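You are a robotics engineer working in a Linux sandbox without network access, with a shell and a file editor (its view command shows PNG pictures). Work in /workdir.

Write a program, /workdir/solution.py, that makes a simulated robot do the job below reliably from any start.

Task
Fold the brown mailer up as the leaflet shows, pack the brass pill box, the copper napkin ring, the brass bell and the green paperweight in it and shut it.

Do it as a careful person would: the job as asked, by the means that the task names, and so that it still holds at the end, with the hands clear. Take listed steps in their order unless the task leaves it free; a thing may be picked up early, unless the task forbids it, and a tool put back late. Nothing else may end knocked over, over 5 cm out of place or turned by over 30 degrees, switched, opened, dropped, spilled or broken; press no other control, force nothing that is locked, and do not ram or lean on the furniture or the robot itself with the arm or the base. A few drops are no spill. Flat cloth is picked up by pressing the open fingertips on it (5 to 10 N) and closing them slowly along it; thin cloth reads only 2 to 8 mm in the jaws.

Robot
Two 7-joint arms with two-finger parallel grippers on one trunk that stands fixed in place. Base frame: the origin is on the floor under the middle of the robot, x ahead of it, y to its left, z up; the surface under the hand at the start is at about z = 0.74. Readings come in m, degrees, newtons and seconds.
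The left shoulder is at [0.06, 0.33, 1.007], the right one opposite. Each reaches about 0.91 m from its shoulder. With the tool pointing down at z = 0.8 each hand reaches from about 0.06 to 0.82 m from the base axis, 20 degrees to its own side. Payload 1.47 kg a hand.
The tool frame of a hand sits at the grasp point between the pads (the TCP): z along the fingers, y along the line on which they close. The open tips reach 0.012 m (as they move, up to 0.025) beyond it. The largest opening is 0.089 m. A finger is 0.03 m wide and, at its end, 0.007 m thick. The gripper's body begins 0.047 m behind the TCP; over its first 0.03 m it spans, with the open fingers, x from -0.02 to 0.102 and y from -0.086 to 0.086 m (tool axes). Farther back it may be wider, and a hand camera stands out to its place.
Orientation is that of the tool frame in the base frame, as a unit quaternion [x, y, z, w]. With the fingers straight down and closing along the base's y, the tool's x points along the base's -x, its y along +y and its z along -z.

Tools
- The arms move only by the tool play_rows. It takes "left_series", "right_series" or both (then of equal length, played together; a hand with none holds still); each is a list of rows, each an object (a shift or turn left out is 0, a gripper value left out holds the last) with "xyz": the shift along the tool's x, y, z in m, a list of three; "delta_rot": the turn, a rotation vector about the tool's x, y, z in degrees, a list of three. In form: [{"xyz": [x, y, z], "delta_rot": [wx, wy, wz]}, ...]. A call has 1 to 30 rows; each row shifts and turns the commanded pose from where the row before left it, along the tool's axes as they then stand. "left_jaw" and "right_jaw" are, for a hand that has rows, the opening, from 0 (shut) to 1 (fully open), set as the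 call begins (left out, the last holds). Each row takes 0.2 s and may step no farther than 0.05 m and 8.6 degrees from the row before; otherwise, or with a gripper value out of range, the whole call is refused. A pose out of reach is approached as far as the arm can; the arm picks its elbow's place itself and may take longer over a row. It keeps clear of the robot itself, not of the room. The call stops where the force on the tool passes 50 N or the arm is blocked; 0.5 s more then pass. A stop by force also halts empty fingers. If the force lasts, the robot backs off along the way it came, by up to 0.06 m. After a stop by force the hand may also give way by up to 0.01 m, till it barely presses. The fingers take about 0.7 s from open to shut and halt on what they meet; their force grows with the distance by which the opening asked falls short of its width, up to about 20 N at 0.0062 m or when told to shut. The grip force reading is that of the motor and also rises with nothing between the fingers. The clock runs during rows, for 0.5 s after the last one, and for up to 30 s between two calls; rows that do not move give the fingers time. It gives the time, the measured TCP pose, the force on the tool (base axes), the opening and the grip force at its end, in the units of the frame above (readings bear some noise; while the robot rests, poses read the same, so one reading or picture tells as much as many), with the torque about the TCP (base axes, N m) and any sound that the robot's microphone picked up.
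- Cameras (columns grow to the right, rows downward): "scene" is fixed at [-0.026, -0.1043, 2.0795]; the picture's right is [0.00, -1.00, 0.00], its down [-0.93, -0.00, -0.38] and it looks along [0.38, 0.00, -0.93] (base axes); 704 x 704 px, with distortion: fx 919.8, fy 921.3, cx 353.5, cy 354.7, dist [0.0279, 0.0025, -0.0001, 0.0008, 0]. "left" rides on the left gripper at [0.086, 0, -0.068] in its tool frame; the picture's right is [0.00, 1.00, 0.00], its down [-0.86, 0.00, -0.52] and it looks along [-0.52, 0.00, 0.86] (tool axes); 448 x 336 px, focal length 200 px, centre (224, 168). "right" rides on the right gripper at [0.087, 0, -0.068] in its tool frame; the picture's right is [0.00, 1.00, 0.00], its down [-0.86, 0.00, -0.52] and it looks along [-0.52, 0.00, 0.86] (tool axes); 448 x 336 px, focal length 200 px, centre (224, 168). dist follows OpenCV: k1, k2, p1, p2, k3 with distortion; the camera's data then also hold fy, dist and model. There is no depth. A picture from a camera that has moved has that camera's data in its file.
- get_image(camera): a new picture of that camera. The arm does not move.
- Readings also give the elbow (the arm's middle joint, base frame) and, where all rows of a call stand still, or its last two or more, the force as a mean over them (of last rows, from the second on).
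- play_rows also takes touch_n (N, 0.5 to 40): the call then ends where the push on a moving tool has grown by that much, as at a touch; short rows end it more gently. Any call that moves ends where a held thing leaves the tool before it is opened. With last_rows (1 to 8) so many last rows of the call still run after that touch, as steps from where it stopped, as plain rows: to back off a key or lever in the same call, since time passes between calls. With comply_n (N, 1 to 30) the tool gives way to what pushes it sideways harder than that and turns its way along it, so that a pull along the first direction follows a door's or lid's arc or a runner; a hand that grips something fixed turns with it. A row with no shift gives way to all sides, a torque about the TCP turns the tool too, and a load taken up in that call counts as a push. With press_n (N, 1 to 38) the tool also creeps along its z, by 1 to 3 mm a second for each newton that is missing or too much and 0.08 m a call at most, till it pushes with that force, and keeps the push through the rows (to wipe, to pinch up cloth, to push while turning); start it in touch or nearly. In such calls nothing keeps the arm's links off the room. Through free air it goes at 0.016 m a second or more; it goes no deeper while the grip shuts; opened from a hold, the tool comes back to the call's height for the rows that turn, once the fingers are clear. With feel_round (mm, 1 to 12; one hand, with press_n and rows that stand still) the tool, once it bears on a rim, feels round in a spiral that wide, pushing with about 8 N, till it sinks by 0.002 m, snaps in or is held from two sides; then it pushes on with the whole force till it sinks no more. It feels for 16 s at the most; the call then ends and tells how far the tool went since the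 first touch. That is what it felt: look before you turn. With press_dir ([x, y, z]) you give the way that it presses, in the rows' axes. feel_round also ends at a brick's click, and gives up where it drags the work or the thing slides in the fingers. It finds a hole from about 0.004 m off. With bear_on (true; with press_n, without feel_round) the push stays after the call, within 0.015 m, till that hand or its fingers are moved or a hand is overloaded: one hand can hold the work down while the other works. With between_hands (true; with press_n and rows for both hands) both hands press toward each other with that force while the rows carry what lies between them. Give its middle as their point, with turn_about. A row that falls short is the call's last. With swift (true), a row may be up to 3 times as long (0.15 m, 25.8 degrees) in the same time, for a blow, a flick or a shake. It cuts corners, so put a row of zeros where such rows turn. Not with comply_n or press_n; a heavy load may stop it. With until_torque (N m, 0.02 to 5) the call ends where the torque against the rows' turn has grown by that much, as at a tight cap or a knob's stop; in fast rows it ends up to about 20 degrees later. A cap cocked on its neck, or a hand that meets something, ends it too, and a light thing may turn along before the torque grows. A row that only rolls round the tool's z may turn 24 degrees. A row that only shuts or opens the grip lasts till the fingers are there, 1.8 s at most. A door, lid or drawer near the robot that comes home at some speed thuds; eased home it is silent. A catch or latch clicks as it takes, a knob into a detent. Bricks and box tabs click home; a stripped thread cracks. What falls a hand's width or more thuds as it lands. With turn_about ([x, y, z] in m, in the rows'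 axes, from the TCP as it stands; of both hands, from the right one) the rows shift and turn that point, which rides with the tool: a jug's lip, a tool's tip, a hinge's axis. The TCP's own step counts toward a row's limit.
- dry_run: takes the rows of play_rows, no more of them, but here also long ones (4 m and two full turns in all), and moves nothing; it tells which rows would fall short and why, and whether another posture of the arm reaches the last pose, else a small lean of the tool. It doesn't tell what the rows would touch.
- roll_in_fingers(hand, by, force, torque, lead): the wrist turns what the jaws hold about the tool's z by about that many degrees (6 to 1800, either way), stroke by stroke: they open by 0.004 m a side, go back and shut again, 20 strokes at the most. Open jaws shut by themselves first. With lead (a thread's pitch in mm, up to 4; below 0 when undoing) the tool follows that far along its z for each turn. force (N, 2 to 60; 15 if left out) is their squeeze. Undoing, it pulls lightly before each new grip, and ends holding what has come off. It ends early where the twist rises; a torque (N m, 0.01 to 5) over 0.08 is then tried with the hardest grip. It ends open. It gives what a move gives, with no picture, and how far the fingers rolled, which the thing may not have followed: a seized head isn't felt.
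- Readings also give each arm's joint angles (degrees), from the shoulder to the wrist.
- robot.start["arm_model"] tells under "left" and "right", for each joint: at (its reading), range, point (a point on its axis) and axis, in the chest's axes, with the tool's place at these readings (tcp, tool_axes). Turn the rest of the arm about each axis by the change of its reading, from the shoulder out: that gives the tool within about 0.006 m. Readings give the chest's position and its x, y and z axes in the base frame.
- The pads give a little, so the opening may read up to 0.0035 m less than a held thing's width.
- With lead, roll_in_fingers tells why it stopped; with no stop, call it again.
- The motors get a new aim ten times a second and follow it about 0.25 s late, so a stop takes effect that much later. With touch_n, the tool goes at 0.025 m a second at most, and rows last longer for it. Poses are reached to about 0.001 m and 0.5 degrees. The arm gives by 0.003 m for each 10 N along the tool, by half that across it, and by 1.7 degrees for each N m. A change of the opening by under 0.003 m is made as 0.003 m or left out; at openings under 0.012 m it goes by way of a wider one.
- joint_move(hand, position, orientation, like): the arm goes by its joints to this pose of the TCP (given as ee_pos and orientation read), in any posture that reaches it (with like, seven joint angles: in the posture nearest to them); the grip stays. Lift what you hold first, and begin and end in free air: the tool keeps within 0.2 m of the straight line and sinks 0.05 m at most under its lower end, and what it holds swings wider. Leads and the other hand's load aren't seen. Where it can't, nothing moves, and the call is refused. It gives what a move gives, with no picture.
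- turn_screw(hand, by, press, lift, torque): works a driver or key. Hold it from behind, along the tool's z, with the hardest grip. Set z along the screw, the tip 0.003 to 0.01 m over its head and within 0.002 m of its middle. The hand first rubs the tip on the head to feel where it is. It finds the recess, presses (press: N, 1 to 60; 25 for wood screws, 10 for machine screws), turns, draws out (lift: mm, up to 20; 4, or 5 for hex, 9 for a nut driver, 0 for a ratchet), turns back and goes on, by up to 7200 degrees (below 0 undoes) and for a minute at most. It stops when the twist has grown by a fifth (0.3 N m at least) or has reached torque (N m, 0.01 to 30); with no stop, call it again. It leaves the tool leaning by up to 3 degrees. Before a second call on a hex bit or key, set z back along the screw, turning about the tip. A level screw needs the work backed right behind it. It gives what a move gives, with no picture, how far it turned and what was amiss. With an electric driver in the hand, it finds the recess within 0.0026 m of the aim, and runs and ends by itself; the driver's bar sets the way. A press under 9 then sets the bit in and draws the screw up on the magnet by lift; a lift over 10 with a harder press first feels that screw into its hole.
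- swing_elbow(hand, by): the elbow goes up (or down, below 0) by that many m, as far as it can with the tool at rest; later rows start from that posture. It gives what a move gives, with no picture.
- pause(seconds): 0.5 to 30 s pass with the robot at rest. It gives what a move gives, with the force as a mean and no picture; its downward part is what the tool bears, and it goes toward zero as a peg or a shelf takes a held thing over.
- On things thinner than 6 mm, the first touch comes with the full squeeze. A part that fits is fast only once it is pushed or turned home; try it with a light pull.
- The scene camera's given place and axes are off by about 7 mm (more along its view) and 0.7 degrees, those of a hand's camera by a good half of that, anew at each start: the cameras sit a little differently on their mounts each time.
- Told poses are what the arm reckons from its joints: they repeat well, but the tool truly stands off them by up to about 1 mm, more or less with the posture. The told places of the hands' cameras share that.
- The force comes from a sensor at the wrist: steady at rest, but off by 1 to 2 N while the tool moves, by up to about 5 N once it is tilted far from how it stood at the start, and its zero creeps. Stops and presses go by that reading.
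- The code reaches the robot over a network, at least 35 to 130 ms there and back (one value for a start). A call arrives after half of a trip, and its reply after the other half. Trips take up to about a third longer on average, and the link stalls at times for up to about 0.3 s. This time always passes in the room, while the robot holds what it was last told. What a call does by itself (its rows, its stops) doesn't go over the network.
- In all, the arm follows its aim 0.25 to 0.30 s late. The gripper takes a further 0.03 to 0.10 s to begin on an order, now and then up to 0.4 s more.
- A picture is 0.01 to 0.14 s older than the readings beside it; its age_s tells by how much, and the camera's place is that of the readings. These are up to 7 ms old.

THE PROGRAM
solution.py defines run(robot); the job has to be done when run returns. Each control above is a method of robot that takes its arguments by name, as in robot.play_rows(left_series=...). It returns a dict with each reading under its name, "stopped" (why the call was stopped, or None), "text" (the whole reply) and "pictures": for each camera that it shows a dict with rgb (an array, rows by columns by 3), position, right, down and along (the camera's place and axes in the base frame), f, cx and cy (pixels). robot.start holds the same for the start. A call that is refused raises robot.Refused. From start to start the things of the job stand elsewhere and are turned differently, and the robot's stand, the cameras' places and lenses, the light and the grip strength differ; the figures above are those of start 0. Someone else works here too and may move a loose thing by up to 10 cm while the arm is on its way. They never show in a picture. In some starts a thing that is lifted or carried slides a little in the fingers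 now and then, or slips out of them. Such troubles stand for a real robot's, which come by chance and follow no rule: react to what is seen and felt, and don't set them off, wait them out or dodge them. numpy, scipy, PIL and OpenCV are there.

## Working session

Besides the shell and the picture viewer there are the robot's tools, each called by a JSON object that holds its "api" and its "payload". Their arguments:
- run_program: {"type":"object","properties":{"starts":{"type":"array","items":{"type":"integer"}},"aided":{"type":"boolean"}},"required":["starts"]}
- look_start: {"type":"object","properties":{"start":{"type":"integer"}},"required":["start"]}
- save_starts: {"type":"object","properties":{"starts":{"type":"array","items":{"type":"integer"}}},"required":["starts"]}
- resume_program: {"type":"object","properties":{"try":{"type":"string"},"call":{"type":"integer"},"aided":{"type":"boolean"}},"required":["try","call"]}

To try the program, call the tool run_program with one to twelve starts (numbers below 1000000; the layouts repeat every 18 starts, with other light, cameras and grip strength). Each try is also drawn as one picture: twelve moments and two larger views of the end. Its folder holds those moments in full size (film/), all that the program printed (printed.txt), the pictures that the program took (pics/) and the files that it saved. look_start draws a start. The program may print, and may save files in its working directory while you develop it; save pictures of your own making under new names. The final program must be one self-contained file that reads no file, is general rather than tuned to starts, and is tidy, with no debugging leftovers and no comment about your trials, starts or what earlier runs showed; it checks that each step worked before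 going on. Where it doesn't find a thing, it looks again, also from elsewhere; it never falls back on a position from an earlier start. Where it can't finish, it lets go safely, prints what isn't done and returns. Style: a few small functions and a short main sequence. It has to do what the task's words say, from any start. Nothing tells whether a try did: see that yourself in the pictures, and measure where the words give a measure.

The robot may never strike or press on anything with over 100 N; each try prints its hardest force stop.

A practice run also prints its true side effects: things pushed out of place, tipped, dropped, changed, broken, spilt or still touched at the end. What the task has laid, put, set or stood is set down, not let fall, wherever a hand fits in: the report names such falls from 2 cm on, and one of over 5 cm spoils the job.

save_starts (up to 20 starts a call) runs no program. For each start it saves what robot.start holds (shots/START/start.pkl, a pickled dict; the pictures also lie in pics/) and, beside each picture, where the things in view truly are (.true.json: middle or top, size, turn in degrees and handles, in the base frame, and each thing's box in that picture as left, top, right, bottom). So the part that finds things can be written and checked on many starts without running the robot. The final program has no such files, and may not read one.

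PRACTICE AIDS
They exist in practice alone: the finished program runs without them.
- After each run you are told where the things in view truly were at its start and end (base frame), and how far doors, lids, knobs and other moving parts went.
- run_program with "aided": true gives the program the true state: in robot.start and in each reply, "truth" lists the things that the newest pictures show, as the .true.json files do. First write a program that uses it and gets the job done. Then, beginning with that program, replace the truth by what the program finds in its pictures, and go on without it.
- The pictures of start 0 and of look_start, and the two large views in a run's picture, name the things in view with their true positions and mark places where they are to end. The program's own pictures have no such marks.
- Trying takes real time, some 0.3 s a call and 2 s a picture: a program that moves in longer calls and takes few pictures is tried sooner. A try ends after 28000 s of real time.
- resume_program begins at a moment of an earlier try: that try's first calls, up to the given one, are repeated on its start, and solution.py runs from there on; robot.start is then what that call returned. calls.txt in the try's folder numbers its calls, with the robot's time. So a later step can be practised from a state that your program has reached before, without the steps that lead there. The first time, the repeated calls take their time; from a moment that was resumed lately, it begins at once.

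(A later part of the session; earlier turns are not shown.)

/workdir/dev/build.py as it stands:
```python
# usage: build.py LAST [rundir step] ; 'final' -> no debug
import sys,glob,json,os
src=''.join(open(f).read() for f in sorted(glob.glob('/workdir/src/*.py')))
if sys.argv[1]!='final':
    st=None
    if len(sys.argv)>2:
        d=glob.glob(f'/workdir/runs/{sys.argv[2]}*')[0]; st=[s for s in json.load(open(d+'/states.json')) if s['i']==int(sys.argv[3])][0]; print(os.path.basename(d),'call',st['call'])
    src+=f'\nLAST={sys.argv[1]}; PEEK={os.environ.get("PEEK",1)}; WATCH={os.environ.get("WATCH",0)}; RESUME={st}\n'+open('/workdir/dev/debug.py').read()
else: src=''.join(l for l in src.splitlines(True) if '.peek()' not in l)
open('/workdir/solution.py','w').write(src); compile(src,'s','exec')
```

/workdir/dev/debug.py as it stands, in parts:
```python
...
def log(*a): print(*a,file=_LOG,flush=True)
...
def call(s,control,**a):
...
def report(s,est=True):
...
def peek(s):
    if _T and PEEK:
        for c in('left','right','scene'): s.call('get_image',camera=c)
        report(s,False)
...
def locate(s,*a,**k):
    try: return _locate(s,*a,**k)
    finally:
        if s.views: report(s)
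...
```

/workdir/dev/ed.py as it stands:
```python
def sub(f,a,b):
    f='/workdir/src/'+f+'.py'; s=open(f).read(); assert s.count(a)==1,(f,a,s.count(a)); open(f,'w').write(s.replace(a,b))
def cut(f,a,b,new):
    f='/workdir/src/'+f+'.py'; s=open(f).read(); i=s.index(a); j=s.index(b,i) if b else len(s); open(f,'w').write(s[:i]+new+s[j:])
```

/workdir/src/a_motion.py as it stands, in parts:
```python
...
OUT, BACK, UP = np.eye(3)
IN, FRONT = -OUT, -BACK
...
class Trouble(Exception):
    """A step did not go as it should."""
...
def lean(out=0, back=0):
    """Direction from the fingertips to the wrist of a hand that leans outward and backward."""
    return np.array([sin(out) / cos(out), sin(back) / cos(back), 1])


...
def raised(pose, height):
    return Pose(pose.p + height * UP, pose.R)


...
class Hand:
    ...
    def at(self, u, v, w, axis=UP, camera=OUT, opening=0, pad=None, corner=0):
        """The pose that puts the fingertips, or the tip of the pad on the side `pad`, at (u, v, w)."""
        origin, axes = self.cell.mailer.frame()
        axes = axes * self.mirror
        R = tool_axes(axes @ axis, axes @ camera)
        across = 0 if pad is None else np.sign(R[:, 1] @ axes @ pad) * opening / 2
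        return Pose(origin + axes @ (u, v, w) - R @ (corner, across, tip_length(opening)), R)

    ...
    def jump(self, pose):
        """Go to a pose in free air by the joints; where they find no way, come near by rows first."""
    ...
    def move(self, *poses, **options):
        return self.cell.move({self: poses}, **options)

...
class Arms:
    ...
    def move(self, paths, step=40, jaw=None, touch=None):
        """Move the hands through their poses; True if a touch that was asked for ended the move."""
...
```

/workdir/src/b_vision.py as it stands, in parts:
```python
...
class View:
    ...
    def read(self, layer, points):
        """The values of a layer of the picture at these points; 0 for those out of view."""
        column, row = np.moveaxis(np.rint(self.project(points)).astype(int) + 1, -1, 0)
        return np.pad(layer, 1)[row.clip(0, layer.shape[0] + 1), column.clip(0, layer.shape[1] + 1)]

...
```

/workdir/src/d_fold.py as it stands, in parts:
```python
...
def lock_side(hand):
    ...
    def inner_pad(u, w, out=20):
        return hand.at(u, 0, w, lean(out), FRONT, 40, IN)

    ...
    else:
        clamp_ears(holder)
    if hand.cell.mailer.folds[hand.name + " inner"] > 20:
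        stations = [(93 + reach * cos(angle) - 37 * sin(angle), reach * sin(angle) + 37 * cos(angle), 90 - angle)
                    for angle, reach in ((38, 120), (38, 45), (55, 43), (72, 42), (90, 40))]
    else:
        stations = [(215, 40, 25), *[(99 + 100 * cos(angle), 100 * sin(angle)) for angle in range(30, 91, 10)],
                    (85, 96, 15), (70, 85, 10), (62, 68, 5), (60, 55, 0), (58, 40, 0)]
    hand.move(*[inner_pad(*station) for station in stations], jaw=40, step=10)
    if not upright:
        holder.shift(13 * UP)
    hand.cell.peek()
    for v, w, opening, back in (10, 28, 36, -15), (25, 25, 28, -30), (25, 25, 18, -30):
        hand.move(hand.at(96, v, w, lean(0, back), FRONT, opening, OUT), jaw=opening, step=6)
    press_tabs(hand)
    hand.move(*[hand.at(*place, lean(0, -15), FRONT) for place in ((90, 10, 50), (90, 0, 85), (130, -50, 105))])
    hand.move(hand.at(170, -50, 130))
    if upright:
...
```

```bash
cd /workdir; dev/L 088_start12 5 | sed 's/J\[[^]]*\]//g' | head -100; cat dev/pics.py
```

```text
== 5 fold the left ears in call 136 t 183.8
  137 fold_ears jm L [198.6 -105.5 119.3] F[0.3 0.9 1.3] op88.9/0    
  138 pin  R [19.9 -0.5 22.1] F[0.8 -0. 0.4] op0.0/16    
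  139 pin  R [20.7 0.7 7.1] F[0.8 -0.8 1.8] op0.0/16  stopped in row 1 (right hand): the force on the tool changed by as much as   
  140 pin  R [20.6 0.8 6.7] F[3.8 -2.9 11.3] op0.0/16    
  141 pin  R [20.6 0.7 6.7] F[2.2 -2.8 15.2] op0.0/16    
  142 pin  R [20.6 0.8 6.7] F[0.5 -1.8 15.9] op0.0/16    
  143 pin  R [20.6 0.8 6.7] F[2.5 -2.5 18. ] op0.0/16    
  144 pin  R [20.6 0.8 6.7] F[0.6 -2.1 18.7] op0.0/16    
  145 fold_ears  L [165.3 -106. 40.9] F[-0. 1. 1.4] op0.0/18  | R [20.6 0.8 6.7] F[0.8 -2. 18.8] op0.0/16    
  146 fold_ears  L [54.5 -40.7 26.6] F[0.2 1.4 1.8] op0.0/18  | R [20.6 0.8 6.7] F[0.6 -1.9 18.7] op0.0/16    
  147 fold_ears  L [164.6 -0.9 41. ] F[0.1 0.8 1.3] op0.0/18  | R [20.6 0.9 6.7] F[0.8 -1.7 18.3] op0.0/16    
  148 fold_ears  L [164.6 104.4 41.5] F[-0.1 0.8 1.5] op0.0/18  | R [20.6 0.9 6.7] F[0.7 -2. 19.3] op0.0/16    
  149 fold_ears  L [53.9 39.2 27.4] F[0.2 0.3 2. ] op0.0/18  | R [20.6 0.9 6.7] F[0.9 -1.8 18.9] op0.0/15    
  150 fold_ears  L [164.2 -0.6 41.6] F[-0.1 1. 0.9] op0.0/18  | R [20.6 0.9 6.7] F[1.1 -2. 19. ] op0.0/16    
  151 fold_ears  L [189.1 -41.2 120.9] F[0.1 0.8 1.4] op0.0/18  | R [20.6 0.9 6.7] F[1. -1.6 18.4] op0.0/16    
  152 unpin  R [20.7 -0.7 96.6] F[-0.2 -0.1 0.2] op0.0/16    
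  SEE [498.4 -17.3 740. ] -90.0 err [ 0.3 -0.6] 0.0 tilt 0 q1209/1334 fw=57/56 bw=42/43 l=10/8 lfe=83/80 lbe=78/76 llw=22/
== 6 fold the right ears in call 157 t 216.2
  158 fold_ears jm R [198.5 -104.8 119.2] F[0.6 0.2 0.1] op88.9/0    
  159 pin  L [20.3 0.5 22. ] F[-0.2 0.2 0.8] op0.0/18    
  160 pin  L [20.1 0.6 6.8] F[-0. 0.1 1.5] op0.0/16  stopped in row 1 (left hand): the force on the tool changed by as much as w  
  161 pin  L [20. 0.7 6.4] F[2.7 -2.7 11.1] op0.0/16    
  162 pin  L [20. 0.7 6.3] F[3. -4.5 16.7] op0.0/16    
  163 pin  L [20. 0.7 6.4] F[1. -2.1 16.6] op0.0/16    
  164 pin  L [20. 0.7 6.3] F[1.5 -1.4 17.6] op0.0/16    
  165 pin  L [20.1 0.7 6.3] F[0.7 -1.4 18.8] op0.0/16    
  166 fold_ears  L [20.1 0.7 6.3] F[0.4 -1.4 18.9] op0.0/16  | R [165.4 -105.6 40.2] F[0.5 0.3 0.5] op0.0/18    
  167 fold_ears  L [20.1 0.7 6.3] F[0.6 -1.2 18.6] op0.0/16  | R [54.1 -40. 26.5] F[0.3 1.3 0.7] op0.0/18    
  168 fold_ears  L [20. 0.7 6.3] F[0.7 -1. 18.4] op0.0/16  | R [164.7 -0. 41.3] F[0.3 0.4 0.1] op0.0/18    
  169 fold_ears  L [20.1 0.7 6.3] F[0.7 -1.5 19.1] op0.0/16  | R [165.4 105.3 41. ] F[0.8 0.7 0.3] op0.0/18    
  170 fold_ears  L [25.1 0.8 6.2] F[6.9 -3.4 21.2] op0.0/16  | R [53.6 39.4 27.2] F[0.6 -0.4 0.8] op0.0/18    
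  171 fold_ears  L [25. 0.8 6.2] F[7.1 -3.4 21.7] op0.0/17  | R [164.8 -0.6 41.5] F[0.2 0.3 0.2] op0.0/18    
  172 fold_ears  L [25. 0.8 6.2] F[6.8 -3. 20.8] op0.0/16  | R [189.3 -40.4 120.7] F[0.5 0.7 0.4] op0.0/18    
  173 unpin  L [25.6 -0.5 96.1] F[0.1 0.1 0.8] op0.0/18    
  SEE [492.2  -1.4 740. ] -94.3 err [0.4 0.3] -0.3 tilt 0 q1202/1319 fw=56/ bw=36/ l=9/ lfe=81/79 lbe=76/75 llw=24/ rfe=82/80 rbe=78/76
== 7 raise the right wall call 178 t 249.4
  179 raise_side jm R [237.6 -0.4 121.6] F[0.5 0.1 0.7] op88.9/0    
  180 grab_front jm L [39.3 -65.9 142.8] F[-0.1 0.5 1. ] op88.9/0    
  181 grab_front  L [35.2 -60.1 36.5] F[-0.1 0.4 1. ] op64.0/0    
  182 grab_front  L [33.2 -58.1 36. ] F[-0.6 0.9 6.4] op3.1/19    
  183 raise_side  L [34.6 -60.5 59.6] F[-0.3 0.3 1.4] op2.9/19    
  184 raise_side  R [186.1 0.7 18.6] F[2.9 1. -0.1] op44.7/1    
  185 raise_side  L [34.5 -59.1 35.8] F[5. -4.4 17.5] op3.1/19  | R [182.1 -0.6 22.3] F[2. 0.8 0.1] op44.7/1    
  186 raise_side  L [34.3 -58.8 35.6] F[3.6 -3.2 16. ] op3.1/19  | R [71.4 0.2 81.3] F[1.9 -0.4 0.1] op44.5/1    
  187 raise_side  L [34. -58.7 35.4] F[4.5 -3.3 16.5] op3.1/19  | R [206. -0.5 121.5] F[0.1 0.4 0.4] op44.5/0    
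  188 drop_front  L [34. -59.1 35.4] F[2.6 0. 8.3] op2.9/20    
  189 drop_front  L [35.5 -59.1 39.2] F[-0.1 0.3 1. ] op63.7/0    
  190 drop_front  L [36.5 -65.8 135.7] F[-0.1 0.4 1.1] op63.7/0    
  SEE [496.5  -0.3 740. ] -94.4 err [ 0.3 -0.5] -0.4 tilt 0 q1188/1291 fw=65/ bw=40/ l=9/ lfe=81/79 lbe=77/75 llw=24/ rfe=81/80 rbe=80/76 row=41/40
== 8 lock the right wall call 195 t 279.2
  196 lock_side jm R [248.7 0.8 112.2] F[0.5 0.1 0.7] op88.9/0    
  197 clamp_ears  L [96.5 13. 79.6] F[-0.1 -0.1 0.4] op88.4/0    
  198 clamp_ears  L [97.2 13.9 64.6] F[0.3 -0.3 3.9] op89.2/1    
  199 clamp_ears  L [96.2 9.6 62.4] F[0.9 0.9 5.6] op76.7/2    
  200 clamp_ears  L [94. 4.8 58.6] F[0.8 0.7 5.8] op65.3/1    
  201 clamp_ears  L [88.9 3.1 54.8] F[-0.5 0.2 5.6] op53.3/0    
  202 clamp_ears  L [84. 3.8 51.2] F[-0.5 0.3 6.1] op43.2/0    
  203 clamp_ears  L [77. 3.7 48.1] F[0.2 0.1 6.6] op32.5/0    
  204 clamp_ears  L [71.6 3.8 44.5] F[-0. -0.1 8.2] op23.1/0    
  205 clamp_ears  L [70.7 5.1 43.1] F[-0.3 -0.9 13. ] op23.1/0    
  206 lock_side  L [70.6 5.1 41.4] F[-0.8 0.8 9.4] op23.7/0  | R [82. 0.3 67. ] F[1.6 -0.4 2.7] op40.8/0    
  207 lock_side  L [71. 5.5 41.9] F[-0.6 1.5 10.3] op23.7/0  | R [81.1 11.7 61.8] F[9.4 -2.7 34.7] op40.0/1    
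  208 lock_side  L [72. 2.1 48.4] F[-0.7 1.2 2.5] op22.4/0  | R [83.2 6. 53.9] F[9.8 -3.2 25.1] op40.3/2    
  PEEK [496.5  -0.3 740. ] -94.4 err [ 6.4 -2. ] -1.4 tilt 0 fw=83 lfe=112 lbe=76 llw=22 rfe=87 rbe=81 row=75 rwt=9 riw=5
  MOVED brown mailer [499.   6. 741.] -> [497.  83. 742.] tilt 0 t 301.9 303.8
  212 lock_side  R [77.9 9.9 28.7] F[1.2 -0.5 2.3] op36.4/1    
  213 lock_side  R [81.6 24.7 25.9] F[-0.2 -0.2 1.7] op27.6/2    
  214 lock_side  R [87.3 25. 24.9] F[-0.1 0.5 1. ] op19.2/3    
  215 press_tabs  R [90.1 24.6 25.6] F[0.8 0.4 1.3] op12.5/11    
  216 press_tabs  R [89.8 24.4 15.9] F[1.5 0.5 1.2] op12.5/10    
  217 press_tabs  R [89.8 25.4 14.2] F[1.2 -1.5 6.3] op12.5/10    
  218 press_tabs  R [90.5 25.5 12.4] F[1.7 -1.4 13.9] op12.5/10    
  219 press_tabs  R [90.7 25.7 10.7] F[1.1 -2.4 22.2] op12.5/10    
  220 press_tabs  R [90.6 25.7 10.3] F[1.6 -5.6 32.3] op12.7/10    
  221 press_tabs  R [90.7 25.7 10.2] F[0.4 -3. 37. ] op12.7/10    
  222 press_tabs  R [90.7 25.7 10.1] F[1. -1.6 42. ] op12.7/11    
  223 press_tabs  R [90.7 25.7 10.1] F[0.8 -0.3 43.8] op12.7/10    
  224 press_tabs  R [90.2 25.2 24.5] F[0.5 0.4 -0.2] op12.5/10    
  225 press_tabs  R [89.9 24.7 16.2] F[0.5 0.2 0. ] op12.5/10    
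  226 press_tabs  R [90.1 25.1 12.9] F[0.4 0. 4.4] op12.0/10    
  227 press_tabs  R [90.2 25.1 11.3] F[1.3 -3.1 13. ] op12.5/9    
  228 press_tabs  R [90. 25.3 10.6] F[1.2 -4.7 22.6] op12.5/10    
  229 press_tabs  R [90.1 25.4 10.4] F[0.2 -3.3 31.4] op12.5/10    
  230 press_tabs  R [90.1 25.4 10.4] F[1.1 -3. 39.1] op12.5/10    
  231 press_tabs  R [90.2 25.4 10.3] F[-0. -0.9 40.3] op12.5/10    
  232 press_tabs  R [90.2 25.4 10.2] F[0.4 -2.4 46.5] op12.5/10    
  233 press_tabs  R [90.6 24.7 24.6] F[0.6 0.3 0. ] op12.0/9    
  234 press_tabs  R [90.4 25.3 16.6] F[0.8 0.8 0.5] op11.7/8    
  235 press_tabs  R [90.5 25.6 13.1] F[0.5 0.7 4.1] op11.7/8    
  236 press_tabs  R [90.9 26. 11. ] F[1.5 -2.3 12.8] op11.7/8    
  237 press_tabs  R [91. 26.1 10.5] F[1.3 -4.4 22.7] op11.7/9    
  238 press_tabs  R [91.1 26. 10.4] F[0.5 -3.2 32.1] op11.7/8    
  239 press_tabs  R [91.1 26. 10.3] F[0.8 -2. 37.3] op11.7/9    
  240 press_tabs  R [91.1 26. 10.2] F[0.2 -1.5 42.7] op11.7/9    
  241 press_tabs  R [91.2 26.1 10.1] F[0.4 -2.2 44.9] op12.0/9    
  TROUBLE the tabs do not click
  PEEK [496.5  -0.3 740. ] -94.4 err [69.3 14.9] -6.4 tilt 0 fw=64 bw=49 l=19 lfe=79 lbe=75 rfe=80 rbe=59 riw=79
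  245 let_go  L [72.2 1.2 50.5] F[-0.8 0.1 0.8] op22.4/0  | R [91.2 26.1 10.1] F[0.4 -2.1 45. ] op12.0/9    
  246 let_go  L [71.9 1.5 51.1] F[-0.9 0.3 0.7] op36.4/0  | R [91.2 26. 10.1] F[0.3 -2.4 44.9] op12.0/9    
import pickle,numpy as np,sys,glob
from PIL import Image,ImageDraw
# pics.py run cam lo hi [cols] [scale]
d=sorted(glob.glob('/workdir/runs/'+sys.argv[1]+'*'))[-1]
S=pickle.load(open(d+'/shots.pkl','rb')); ims=[]
for n,name,cam,pic,tr in S:
    if cam in sys.argv[2] and int(sys.argv[3])<=n<=int(sys.argv[4]):
        im=Image.fromarray(np.uint8(pic['rgb'])); ImageDraw.Draw(im).text((5,5),f'{n} {name} {cam}',fill=(255,255,0)); ims.append(im)
c=int(sys.argv[5]) if len(sys.argv)>5 else 4; w,h=max(i.width for i in ims),max(i.height for i in ims)
M=Image.new('RGB',(w*min(c,len(ims)),h*((len(ims)+c-1)//c)))
for i,im in enumerate(ims): M.paste(im,(i%c*w,i//c*h))
s=float(sys.argv[6]) if len(sys.argv)>6 else 1
M.resize((int(M.width*s),int(M.height*s))).save('/tmp/m.png')
```

View /workdir/runs/089_start18/film.png

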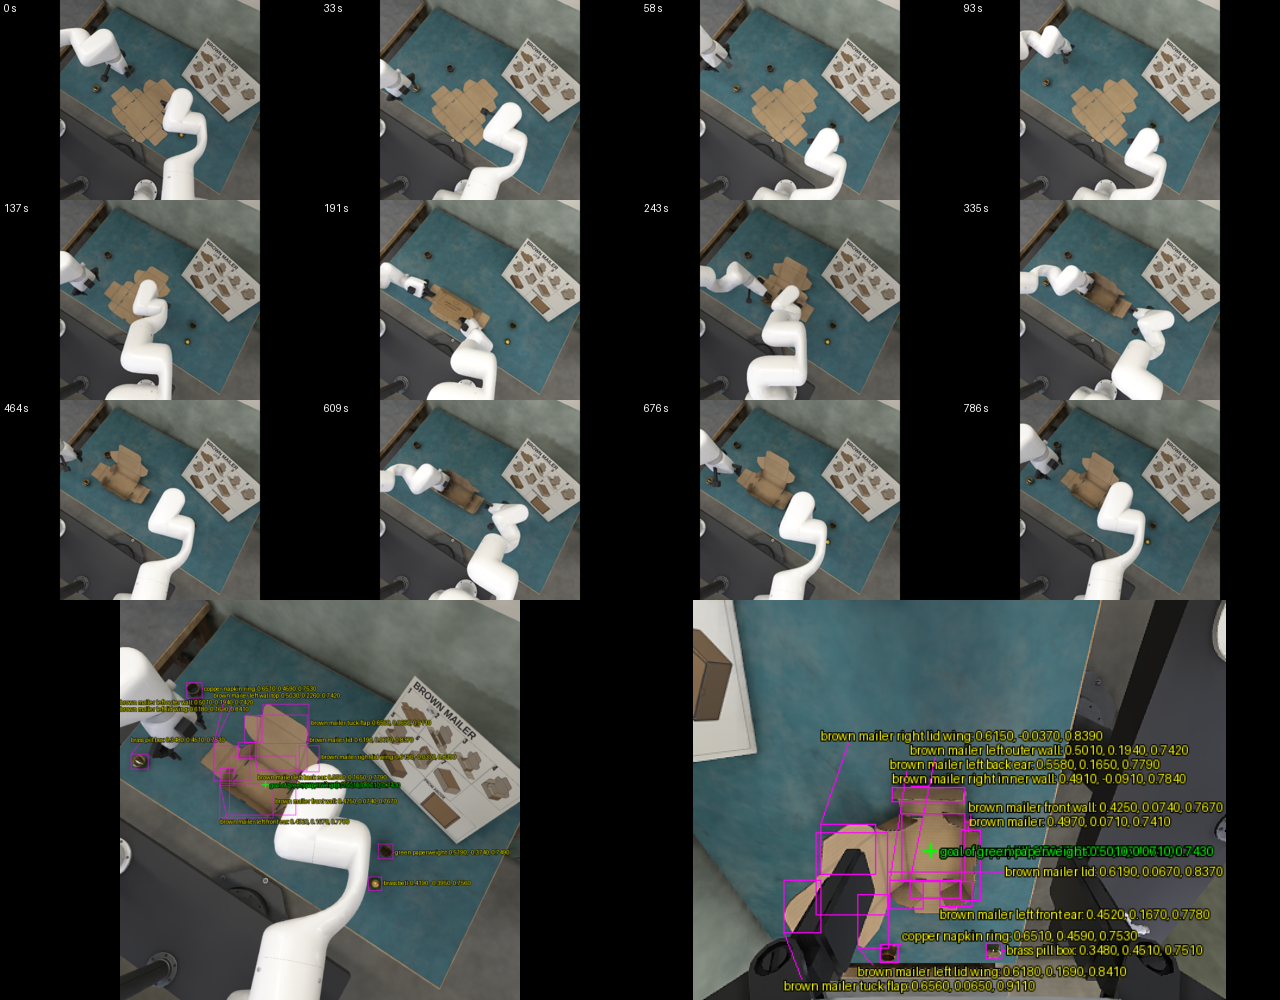

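```bash
cd /workdir; for s in 8 13; do dev/L 088_start$s 8 | sed 's/J\[[^]]*\]//g' | sed '/== 9/,$d' | head -24; done;  dev/L 088_start8 11 | sed 's/J\[[^]]*\]//g' | sed '/== 12/,$d' | head -14; grep -n "def clamp" -A12 dev/steps.py | head -70
```

```text
== 8 lock the right wall call 233 t 357.1
  234 lock_side jm R [248.2 -0.1 111.8] F[0.5 -0.1 -0.2] op88.9/0    
  235 clamp_ears  L [97. 13.2 80.6] F[-0.4 -0.1 -0.1] op88.5/0    
  236 clamp_ears  L [98. 13.4 63.9] F[-0.4 0. 0.3] op88.9/0    
  237 clamp_ears  L [96.3 9.5 62.2] F[0.6 1.1 3.6] op76.0/1    
  238 clamp_ears  L [93.6 5. 58.6] F[0.5 0.1 5.6] op62.3/1    
  239 clamp_ears  L [88.6 4. 55.1] F[0. 0.1 5.6] op50.9/0    
  240 clamp_ears  L [83.8 3.7 52.4] F[0.6 -0. 5.4] op41.0/0    
  241 clamp_ears  L [77.1 3.7 49.3] F[-0.8 -0.3 6.5] op31.5/0    
  242 clamp_ears  L [71.6 4.3 45.8] F[0.4 -1.1 7.4] op20.5/0    
  243 clamp_ears  L [70.4 4.8 44. ] F[-0.2 -1.6 12.2] op21.3/0    
  244 lock_side  L [70.7 5.1 43.6] F[-0.8 0. 11. ] op21.3/0  | R [82. 0.2 68.1] F[3.2 -1.2 3.6] op40.3/0    
  245 lock_side  L [71.3 4.1 42.2] F[-0.5 0.3 8.9] op20.5/0  | R [80. 12.6 62. ] F[8.9 -3.3 37.7] op40.3/0    
  246 lock_side  L [72.2 1.5 49.7] F[-0.5 1.3 1.4] op23.6/0  | R [79.8 12.9 61.1] F[8.5 -2.3 35.2] op40.3/0    
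  PEEK [504.8  -9.9 740. ] -90.1 err [ 4.9 -2.2] -2.1 tilt 0 lfe=112 lbe=106 llw=17 rfe=90 rbe=90 row=90 rwt=80 riw=13
  250 lock_side  R [78.8 18.5 48.4] F[7.5 -4.7 35. ] op36.9/0    
  251 lock_side  R [79.7 24.2 24.5] F[-2.4 -1.6 0.9] op28.1/1    
  252 lock_side  R [86.3 24.9 25.1] F[-1.7 -1.1 1.1] op19.8/8    
  253 press_tabs  R [88.9 24.2 25.3] F[-2. -2.5 3.2] op9.5/12    
  254 press_tabs  R [88.9 25.4 22.6] F[-2.1 -4.2 13.5] op9.5/12    
  255 press_tabs  R [89.3 25.4 21.9] F[-0.8 -1. 13.1] op9.5/12    
  256 press_tabs  R [89.1 25.5 19.2] F[-0.9 -1.3 14. ] op9.5/12    
  257 press_tabs  R [89.2 25.7 15.3] F[-0.4 -1.5 19.6] op9.5/12    
  258 press_tabs  R [89.2 25.5 13.5] F[-0.7 -5.1 33.5] op9.5/12   click, click 
== 8 lock the right wall call 218 t 327.0
  219 lock_side jm R [248.2 0.3 111.9] F[-0.7 0.3 0. ] op88.8/0    
  220 clamp_ears  L [96.3 13.5 81. ] F[-0.3 -0.5 -0.3] op88.8/0    
  221 clamp_ears  L [97.3 13.3 63.7] F[-0.2 -0.6 -0.9] op88.8/0    
  222 clamp_ears  L [96. 9.7 61.7] F[0.5 0.6 3. ] op76.4/1    
  223 clamp_ears  L [93.8 5.9 59. ] F[1. -0.4 5. ] op62.9/1    
  224 clamp_ears  L [88.2 3.8 55.4] F[0.6 -0.2 5. ] op51.2/1    
  225 clamp_ears  L [83. 3.5 52.2] F[-0. -0.9 5.1] op41.6/0    
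  226 clamp_ears  L [77.5 4.3 49.4] F[0.5 -1. 6.2] op32.1/0    
  227 clamp_ears  L [70.9 3.7 45.5] F[0.3 -0.8 5.4] op22.4/0    
  228 clamp_ears  L [69.9 5.2 43.9] F[0.6 -2.3 11.1] op23.9/0    
  229 lock_side  L [69.8 5.5 43. ] F[-0.6 -0.3 9.4] op23.7/0  | R [82.2 0.5 68.9] F[3.1 -0.9 4.2] op39.6/0    
  230 lock_side  L [70.3 4.1 41.6] F[-0.1 -0.8 7.1] op23.7/0  | R [80. 11.9 61.7] F[8.8 -2.8 36.1] op39.6/0    
  231 lock_side  L [72. 2.4 49. ] F[-0.4 0.6 0. ] op22.4/0  | R [80. 12. 61.] F[8.3 -1.5 33.8] op39.6/0    
  PEEK [505.7  -8.4 740. ] -91.2 err [ 6.4 -3.2] -2.2 tilt 0 fw=84 lfe=111 lbe=107 llw=19 rfe=89 rbe=90 row=89 rwt=81 riw=12
  235 lock_side  R [78.5 18.1 47.6] F[7. -3.9 32.5] op36.0/0    
  236 lock_side  R [81.6 24.9 24.9] F[-1.2 1.3 1.9] op28.4/1    
  237 lock_side  R [87.2 24.5 24.7] F[0.4 1.5 0.4] op18.3/2  stopped in row 1 (right hand): the held thing left the tool; the commanded   
  238 lock_side  R [87. 24.4 24.8] F[0.9 1.4 0.3] op18.3/1    
  239 press_tabs  R [89.5 24.7 24.9] F[1.1 0.1 0.7] op9.7/11    
  240 press_tabs  R [89.6 25.2 23.6] F[1.2 -4.7 15.8] op9.7/12    
  241 press_tabs  R [89.6 25.3 23.4] F[0.5 0.3 12.6] op9.7/12    
  242 press_tabs  R [89.3 25.8 21.7] F[1.2 -0.7 17.2] op9.7/12    
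  243 press_tabs  R [89.2 26.4 17.1] F[0.7 0.3 17.3] op9.7/12    
== 11 lock the left wall call 303 t 464.0
  304 lock_side jm L [248.8 -0.1 112.2] F[-0.4 0.5 -1.1] op88.5/0    
  305 grab_front jm R [39.9 -66.3 142.7] F[0.1 -0.1 -0.1] op88.9/0    
  306 grab_front  R [36.9 -60.2 36. ] F[0.1 -0.1 -0.1] op63.5/0    
  307 grab_front  R [35.5 -60.9 31.5] F[0.3 0. -0.1] op2.7/25    
  308 lock_side  R [35.2 -60.5 31.5] F[1.1 -1.9 6. ] op3.0/25    
  309 lock_side  L [82.4 0.3 67.5] F[0.4 -0.5 2. ] op40.3/0    
  310 lock_side  L [77.1 -0.1 41.4] F[-1.1 -0.3 3.2] op40.3/0    
  PEEK [514.3   1.4 740. ] -92.3 err [-1.3 -0.7] 0.7 tilt 0 [89.5, 87.6, 91.6] tab u 85.38 w 0.87 fw=87 lfe=90 lbe=90 llw=-4 low=90 lwt=99 liw=23 rfe=90 row=90 rwt=88 riw=92
  314 lock_side  L [77.1 9.3 28.3] F[-2.4 -0.8 1.1] op36.1/1    
  315 lock_side  L [81.5 25.2 25.4] F[-2.7 -1.1 0.3] op28.5/1    
  316 lock_side  L [85.7 24.7 25.7] F[-4.1 -1.5 1.6] op21.3/12    
  317 press_tabs  L [90.8 25.2 26.8] F[-2.4 -1.2 4.6] op9.1/16    
  318 press_tabs  L [90.6 25.6 24.5] F[-1.2 -6.5 17.8] op9.5/17   click, click 
```

```bash
cd /workdir; python3 dev/pics.py 088_start12 left,right,scene 209 211 3 0.8
```

```text
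(no output)
```

View /tmp/m.png

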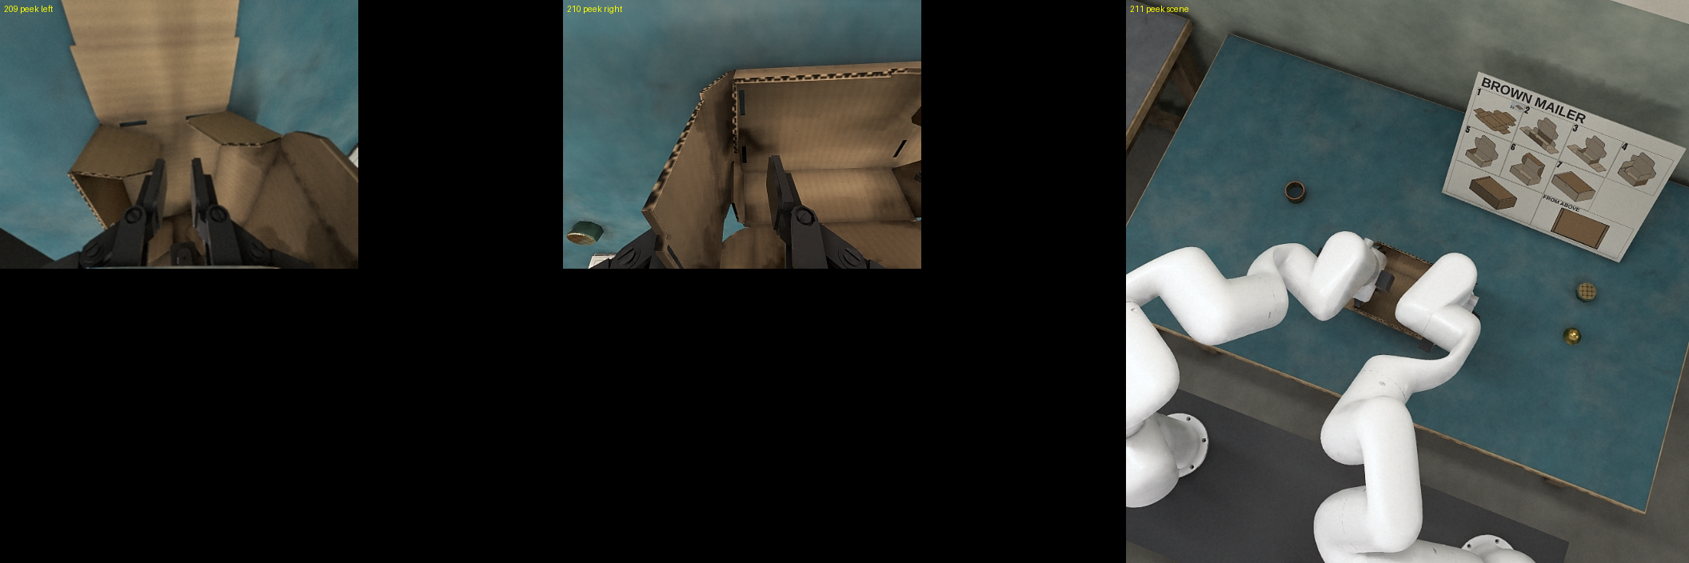

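```bash
cd /workdir; python3 - <<'E'
s=open('dev/build.py').read()
s=s.replace("open('/workdir/dev/debug.py').read()\n","open('/workdir/dev/debug.py').read()+(open(os.environ['X']).read() if 'X' in os.environ else '')\n")
open('dev/build.py','w').write(s)
E
cat > dev/x1.py <<'E'

def clampx(hand, u0, u1, l0, l1, look=True):
    hand.move(*[hand.at(u0, 13, w, lean(l0, -2), OUT, 88) for w in (110, 80)], jaw=88)
    for opening, w in (88, 63), (76, 59), (64, 55), (52, 51), (42, 48), (32, 44), (24, 40), (24, 35):
        part = (88 - opening) / 64
        u, v = u0 + (u1-u0) * part ** 2, np.interp(opening, (52, 64, 88), (2, 3, 13))
        hand.move(hand.at(u, v, w, lean(l0+(l1-l0)*part, -2 - 7 * part), OUT, opening), jaw=opening, step=6)
        if look and w in (59,51,44,35):
            hand.cell.call('get_image',camera='left'); hand.cell.call('get_image',camera='right'); report(hand.cell,False)
def lock_side(hand):
    c=hand.cell; h=c.left
    hand.jump(hand.at(225, 0, 110, lean(25), FRONT, 40, IN))
    for p in (97,72,5,5),(97,93,5,0),(97,88,5,2),(99,97,3,0):
        log('VARIANT',p)
        clampx(h,*p)
        c.call('pause',seconds=15); c.peek()
        h.move(raised(h.aim,20),jaw=60,step=4)
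        h.move(raised(h.aim,60),step=10)
        c.locate(c.mailer)
        hand.jump(hand.at(225, 0, 110, lean(25), FRONT, 40, IN))
    raise SystemExit
E
X=dev/x1.py python3 dev/build.py 8 088_start12 8
```

```text
088_start12 call 195
```

{"api": "resume_program", "payload": {"try": "088_start12", "call": 195, "aided": true}}

```text
start 12: the program ran to its end; ended at 434 s after 117 calls; force stops 0; side effects: none; picture: runs/090_start12/film.png
truly, at the start (base frame, m): brown mailer middle [0.393, 0.042, 0.741], turned -88.0 degrees; brass pill box middle [0.379, 0.42, 0.751], turned -175.0 degrees; brown mailer inside top [0.397, 0.042, 0.743], turned -88.0 degrees; copper napkin ring middle [0.649, 0.324, 0.753], turned 129.0 degrees; brass bell middle [0.555, -0.237, 0.756], turned 83.0 degrees; green paperweight middle [0.606, -0.178, 0.749], turned -178.0 degrees; brown mailer left inner wall middle [0.385, 0.229, 0.741], turned to 0.0 degrees (shut 90.0, open 0.0); brown mailer left wall top middle [0.386, 0.197, 0.741], turned to 0.0 degrees (shut 90.0, open 0.0); brown mailer left back ear middle [0.475, 0.162, 0.741], turned to 0.0 degrees (shut 90.0, open 0.0); brown mailer left outer wall middle [0.388, 0.165, 0.741], turned to -0.0 degrees (shut 90.0, open 0.0); brown mailer left lid wing middle [0.564, 0.153, 0.741], turned to 0.0 degrees (shut 90.0, open 0.0); brown mailer right back ear middle [0.484, -0.07, 0.741], turned to 0.0 degrees (shut 90.0, open 0.0); brown mailer right lid wing middle [0.572, -0.054, 0.741], turned to 0.0 degrees (shut 90.0, open 0.0); brown mailer left front ear middle [0.301, 0.155, 0.741], turned to -0.0 degrees (shut 90.0, open 0.0); brown mailer right outer wall middle [0.398, -0.08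, 0.741], turned to -0.0 degrees (shut 90.0, open 0.0); brown mailer right wall top middle [0.399, -0.113, 0.741], turned to 0.0 degrees (shut 90.0, open 0.0)
truly, at the end (base frame, m): brown mailer middle [0.502, -0.002, 0.741], turned -98.0 degrees; brass pill box middle [0.379, 0.42, 0.751], turned -175.0 degrees; brown mailer inside top [0.506, -0.003, 0.743], turned -98.0 degrees; copper napkin ring middle [0.649, 0.324, 0.753], turned 129.0 degrees; brass bell middle [0.557, -0.352, 0.756], turned 70.0 degrees; green paperweight middle [0.658, -0.351, 0.749], turned 165.0 degrees; brown mailer right inner wall middle [0.478, -0.175, 0.788], turned to 1.3 degrees (shut 90.0, open 0.0); brown mailer right wall top middle [0.481, -0.148, 0.771], turned to 1.2 degrees (shut 90.0, open 0.0); brown mailer right outer wall middle [0.485, -0.12, 0.756], turned to 28.7 degrees (shut 90.0, open 0.0); brown mailer right back ear middle [0.545, -0.105, 0.779], turned to 76.4 degrees (shut 90.0, open 0.0); brown mailer right front ear middle [0.432, -0.087, 0.779], turned to 80.1 degrees (shut 90.0, open 0.0); brown mailer right lid wing middle [0.614, -0.123, 0.836], turned to 0.6 degrees (shut 90.0, open 0.0); brown mailer left front ear middle [0.458, 0.101, 0.779], turned to 75.7 degrees (shut 90.0, open 0.0); brown mailer left inner wall middle [0.529, 0.183, 0.742], turned to 0.1 degrees (shut 90.0, open 0.0); brown mailer left wall top middle [0.524, 0.151, 0.742], turned to 0.1 degrees (shut 90.0, open 0.0); brown mailer left outer wall middle [0.52, 0.119, 0.742], turned to 0.2 degrees (shut 90.0, open 0.0)
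truly, parts that move: brown mailer left inner wall turns from 90 (shut) to 0 (open) degrees: 0 at the start, 0 to 0.1 on the way, 0.1 at the end; brown mailer left wall top turns from 90 (shut) to 0 (open) degrees: 0 at the start, 0 to 0.2 on the way, 0.1 at the end; brown mailer left back ear turns from 90 (shut) to 0 (open) degrees: 0 at the start, 0 to 150.1 on the way, 74 at the end; brown mailer left outer wall turns from 90 (shut) to 0 (open) degrees: -0 at the start, -0 to 1 on the way, 0.2 at the end; brown mailer left lid wing turns from 90 (shut) to 0 (open) degrees: 0 at the start, 0 to 61.1 on the way, 14.4 at the end; brown mailer right back ear turns from 90 (shut) to 0 (open) degrees: 0 at the start, 0 to 150.4 on the way, 76.4 at the end; brown mailer right lid wing turns from 90 (shut) to 0 (open) degrees: 0 at the start, 0 to 0.7 on the way, 0.6 at the end; brown mailer left front ear turns from 90 (shut) to 0 (open) degrees: -0 at the start, -0 to 157.9 on the way, 75.7 at the end
```

```bash
cd /workdir; dev/LL
```

```text
/workdir/runs/090_start12
== 8 lock the right wall call 195 t 279.4
  196 lock_side jm R [248.9 -0.2 112.1] F[0.2 0.4 0.4] op88.9/0    
VARIANT (97, 72, 5, 5)
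  197 clampx  L [96.9 13.2 80.2] F[-0.2 0.2 0.3] op88.9/0    
  198 clampx  L [96.9 13.9 64.7] F[0.4 -0. 2.8] op88.9/1    
  199 clampx  L [96.1 10.1 62.7] F[0.5 0.8 6. ] op77.2/2    
  PEEK [496.5  -0.3 740. ] -94.4 err [ 0.3 -0.5] -0.4 tilt 0 fw=66 bw=51 lfe=79 lbe=76 llw=23
  202 clampx  L [93. 5. 58.6] F[0.4 0.5 6.3] op65.3/1    
  203 clampx  L [88. 3.2 54.6] F[-0.3 0.3 6.5] op53.3/1    
  PEEK [496.5  -0.3 740. ] -94.4 err [ 0.3 -0.5] -0.4 tilt 0 fw=77 bw=72 l=8 lfe=87 lbe=85 llw=23
  206 clampx  L [83.3 2.6 51.5] F[0. 0.2 5.6] op42.9/0    
  207 clampx  L [77.1 3.8 48. ] F[0.1 0.2 7. ] op32.0/0    
  PEEK [496.5  -0.3 740. ] -94.4 err [ 0.3 -0.5] -0.4 tilt 0 fw=86 bw=83 l=8 lfe=100 lbe=98 llw=23
  210 clampx  L [71.2 1.5 41.8] F[-1.1 -1.1 4.8] op23.9/0    
  211 clampx  L [70.1 3. 39.8] F[-0.2 -1.9 8.7] op24.4/0    
  PEEK [496.5  -0.3 740. ] -94.4 err [-0.4 -4.6] 1.6 tilt 0 fw=64 bw=92 l=5 lfe=80 lbe=106 llw=21
  214 lock_side  L [70. 3.3 39.7] F[-0.4 -1.4 8.6] op24.4/1    
  PEEK [496.5  -0.3 740. ] -94.4 err [-0.4 -4.6] 1.6 tilt 0 fw=64 bw=92 l=5 lfe=80 lbe=106 llw=21
  218 lock_side  L [71.8 1.7 58.9] F[-0.7 0.2 0.8] op59.5/0    
  219 lock_side  L [71.7 1.6 119.1] F[-1. 0.1 0.8] op59.5/0    
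  SEE [511.1   0.4 740. ] -100.2 err [0.5 0.2] -0.2 tilt 0 q1172/1272 fw=65/ bw=50/ l=9/ lfe=80/80 lbe=76/76 llw=22/ rfe=81/80 rbe=81/76 row=37/36
  225 lock_side jm R [248.5 -0.4 112. ] F[0.2 0.7 0.5] op88.9/0    
VARIANT (97, 93, 5, 0)
  226 clampx  L [96.7 13.5 80. ] F[-0.4 0.3 0.8] op88.9/0    
  227 clampx  L [97.5 13.2 63.4] F[-0.3 0.4 0.9] op88.9/0    
  228 clampx  L [96. 9.7 62. ] F[-0.1 1.1 4.2] op76.4/1    
  PEEK [511.1   0.4 740. ] -100.2 err [0.5 0.2] -0.2 tilt 0 fw=68 bw=55 l=8 lfe=81 lbe=76 llw=21
  231 clampx  L [95.2 5.3 58.9] F[-0.3 0.8 6.6] op65.3/1    
  232 clampx  L [95.2 4. 55.3] F[0.5 0.4 7.2] op52.0/1    
  PEEK [511.1   0.4 740. ] -100.2 err [0.5 0.2] -0.2 tilt 0 fw=79 bw=73 l=8 lfe=82 lbe=77 llw=21
  235 clampx  L [94.6 4. 52.1] F[0.2 0.3 6.9] op42.9/0    
  236 clampx  L [93.1 4.3 49.5] F[0.1 -0.5 8.8] op30.4/0    
  PEEK [511.1   0.4 740. ] -100.2 err [0.5 0.2] -0.2 tilt 0 fw=86 bw=84 l=7 lfe=84 lbe=80 llw=16
  239 clampx  L [92.4 4.8 47.7] F[0.6 -1.1 11.6] op23.7/0    
  240 clampx  L [91.6 6.1 45.7] F[0.6 -1.1 16.1] op24.4/0    
  PEEK [511.1   0.4 740. ] -100.2 err [-0.5  0. ] -0.2 tilt 0 fw=89 bw=88 l=2 lfe=85 lbe=82 llw=11
  243 lock_side  L [91.3 6.7 45.2] F[0.1 -0.3 14.8] op24.4/0    
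  PEEK [511.1   0.4 740. ] -100.2 err [-0.5  0. ] -0.2 tilt 0 fw=90 bw=89 lfe=85 lbe=82 llw=11
  247 lock_side  L [92.1 1.6 60.2] F[-0.5 1.1 3. ] op61.1/0    
  248 lock_side  L [92.9 1.4 119.2] F[-0.9 0.4 0.5] op60.3/0    
  SEE [509.9   0.3 740. ] -99.6 err [0.7 0.1] 0.4 tilt 0 q1217/1341 fw=65/ bw=50/ l=8/ lfe=79/80 lbe=75/76 llw=16/ rfe=83/80 rbe=82/76 row=32/30
  254 lock_side jm R [248.3 -0. 112.5] F[0.2 0. 0.5] op88.9/0    
VARIANT (97, 88, 5, 2)
  255 clampx  L [96.7 12.6 80.3] F[-0.2 0.3 0.4] op88.9/0    
  256 clampx  L [97.6 12.6 63.9] F[-0.2 0.3 0.7] op88.9/0    
  257 clampx  L [96.6 8.9 62.3] F[-0.1 0.9 3.7] op76.4/1    
  PEEK [509.9   0.3 740. ] -99.6 err [-0.3 -0.1] 0.4 tilt 0 fw=68 bw=54 l=7 lfe=80 lbe=76 llw=16
  260 clampx  L [96. 4.5 59.4] F[0.5 0.6 5.2] op64.0/1    
  261 clampx  L [94.5 4.7 56.6] F[0.7 0.4 6.7] op52.5/0    
  PEEK [509.9   0.3 740. ] -99.6 err [-0.3 -0.1] 0.4 tilt 0 fw=78 bw=70 l=7 lfe=82 lbe=78 llw=16
  264 clampx  L [93. 4.1 52.9] F[0.2 0.1 6.9] op40.3/0    
  265 clampx  L [90.4 3.6 49.2] F[0.1 -0. 7.1] op31.2/0    
  PEEK [509.9   0.3 740. ] -99.6 err [-0.3 -0.1] 0.4 tilt 0 fw=87 bw=84 l=7 lfe=87 lbe=83 llw=16
  268 clampx  L [87.6 4.4 47.1] F[0.5 -0.3 9.7] op23.7/0    
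  269 clampx  L [87.2 5.3 45. ] F[0.2 -1.9 15. ] op23.9/0    
  PEEK [509.9   0.3 740. ] -99.6 err [-0.3 -0.1] 0.4 tilt 0 fw=90 bw=88 l=2 lfe=89 lbe=87 llw=14
  272 lock_side  L [87. 5.9 44.5] F[-0.2 -0.6 13.7] op23.9/0    
  PEEK [509.9   0.3 740. ] -99.6 err [-0.3 -0.1] 0.4 tilt 0 fw=90 bw=89 lfe=89 lbe=87 llw=13
  276 lock_side  L [89.1 1.3 60.5] F[-0.7 0.9 2.7] op60.8/0    
  277 lock_side  L [88.7 1.6 118.8] F[-0.9 0.2 0.6] op60.1/0    
  SEE [507.9   0.1 740. ] -98.9 err [-0.1 -0.1] 0.1 tilt 0 q1216/1354 fw=65/ bw=50/ l=8/ lfe=81/80 lbe=76/76 llw=16/ rfe=84/80 rbe=82/76 row=30/29
  283 lock_side jm R [248.2 0.5 112.5] F[-0. 0.1 0. ] op88.9/0    
VARIANT (99, 97, 3, 0)
  284 clampx  L [99. 13.4 80. ] F[-0.2 0. 0.2] op88.9/0    
  285 clampx  L [99.4 12.7 63.6] F[-0.5 0.2 0.3] op88.9/0    
  286 clampx  L [99. 9.5 61.3] F[-0.3 1.3 3.2] op76.4/1    
  PEEK [507.9   0.1 740. ] -98.9 err [-2.   5.6] 0.1 tilt 0 fw=69 bw=52 l=7 lfe=78 lbe=73 llw=16
  289 clampx  L [99.1 5.2 59.2] F[0.1 1. 5.3] op64.5/1    
  290 clampx  L [98.4 4.6 56.1] F[0.4 0.5 7.2] op53.3/0    
  PEEK [507.9   0.1 740. ] -98.9 err [-2.   5.6] 0.1 tilt 0 fw=77 bw=70 l=7 lfe=78 lbe=74 llw=16
  293 clampx  L [98.1 3.9 52.6] F[0. 0.2 6.9] op41.1/0    
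  294 clampx  L [97.5 4.7 50.4] F[-0.4 -0.2 9.2] op31.7/0    
  PEEK [507.9   0.1 740. ] -98.9 err [-2.   5.6] 0.1 tilt 0 fw=83 bw=82 l=5 lfe=79 lbe=76 llw=14
  297 clampx  L [96.5 5. 47.4] F[0.2 -1. 10.9] op23.7/1    
  298 clampx  L [96.2 5.1 43.4] F[-1. -0.8 10.6] op24.7/1    
  PEEK [507.9   0.1 740. ] -98.9 err [-2.   5.6] 0.1 tilt 0 fw=64 bw=89 lfe=79 lbe=77 llw=3
  301 lock_side  L [96.7 3.4 39.8] F[-0.8 -0.4 6.8] op24.4/1    
  PEEK [507.9   0.1 740. ] -98.9 err [-2.   5.6] 0.1 tilt 0 fw=64 bw=88 lfe=79 lbe=77 llw=4
  305 lock_side  L [97.7 0.7 59.5] F[-0.8 0.3 0.8] op61.1/0    
  306 lock_side  L [97.5 1.4 119. ] F[-0.9 0.2 0.6] op61.1/0    
  SEE [502.3  -2.3 740. ] -98.2 err [0.3 0.3] -0.2 tilt 0 q1100/1349 fw=49/ bw=51/ lfe=77/76 lbe=75/74 llw=14/ rfe=85/80 rbe=82/76 row=30/29
  312 lock_side jm R [248.5 0.4 111.8] F[0.1 0.4 -0.2] op88.9/0    
```

```bash
cd /workdir; for d in runs/08[4-8]*; do echo -n "$(basename $d): "; awk '/^==/{s=$2; f=0} /lock_side/{f=0} /press_tabs/{ if(!f){n=split($0,a,"|"); for(i=1;i<=n;i++){ if((s==8&&a[i]~/R \[/)||(s==11&&a[i]~/L \[/)){match(a[i],/op[0-9.]*\/[0-9]*/); printf "%s:%s ",s,substr(a[i],RSTART,RLENGTH)}}; f=1}}' $d/log.txt; echo; done
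PYTHONPATH=dev python3 - <<'E'
from ed import *
sub('d_fold',"""(42, 48), (32, 44), (24, 40), (24, 35):
        part = (88 - opening) / 64
        u, v = 97 - 25 * part ** 2, np.interp(opening, (52, 64, 88), (2, 3, 13))
        hand.move(hand.at(u, v, w, lean(5, -2 - 7 * part), OUT, opening), jaw=opening, step=6)""",
"""(42, 48), (30, 44), (30, 37):
        part = (88 - opening) / 58
        u, v = 97 - 10 * part ** 2, np.interp(opening, (30, 64, 88), (1, 3, 13))
        hand.move(hand.at(u, v, w, lean(5 - 3 * part, -2 - 7 * part), OUT, opening), jaw=opening, step=6)""")
sub('d_fold',"return hand.at(u, 0, w, lean(out), FRONT, 40, IN)","return hand.at(u, 0, w, lean(out, np.interp(out, (10, 20), (-10, 0))), FRONT, 40, IN)")
sub('d_fold',"""    hand.move(*[inner_pad(*station) for station in stations], jaw=40, step=10)
""","""    hand.move(inner_pad(*stations[0]), jaw=40)
    if hand.move(*[inner_pad(*station) for station in stations[1:]], step=10, touch=18):
        raise Trouble("the side wall catches on something")
""")
E
python3 dev/build.py 11 088_start12 8
```

```text
084_start4: 
085_start10: 
085_start2: 8:op7.7/0 8:op6.5/0 8:op7.2/0 8:op6.5/0 
085_start3: 8:op9.6/18 11:op9.6/18 
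085_start6: 8:op9.6/18 11:op9.3/20 
085_start7: 8:op9.9/6 
085_start8: 8:op8.0/0 
086_start8: 
087_start8: 
088_start10: 8:op13.1/13 11:op17.6/18 
088_start11: 8:op13.7/14 11:op12.3/12 
088_start12: 8:op12.5/11 8:op7.5/2 8:op6.5/0 8:op8.1/0 
088_start13: 8:op9.7/11 11:op9.7/7 
088_start14: 8:op9.7/8 11:op9.7/6 
088_start2: 8:op13.9/16 11:op12.5/13 
088_start8: 8:op9.5/12 11:op9.1/16 
088_start12 call 195
```

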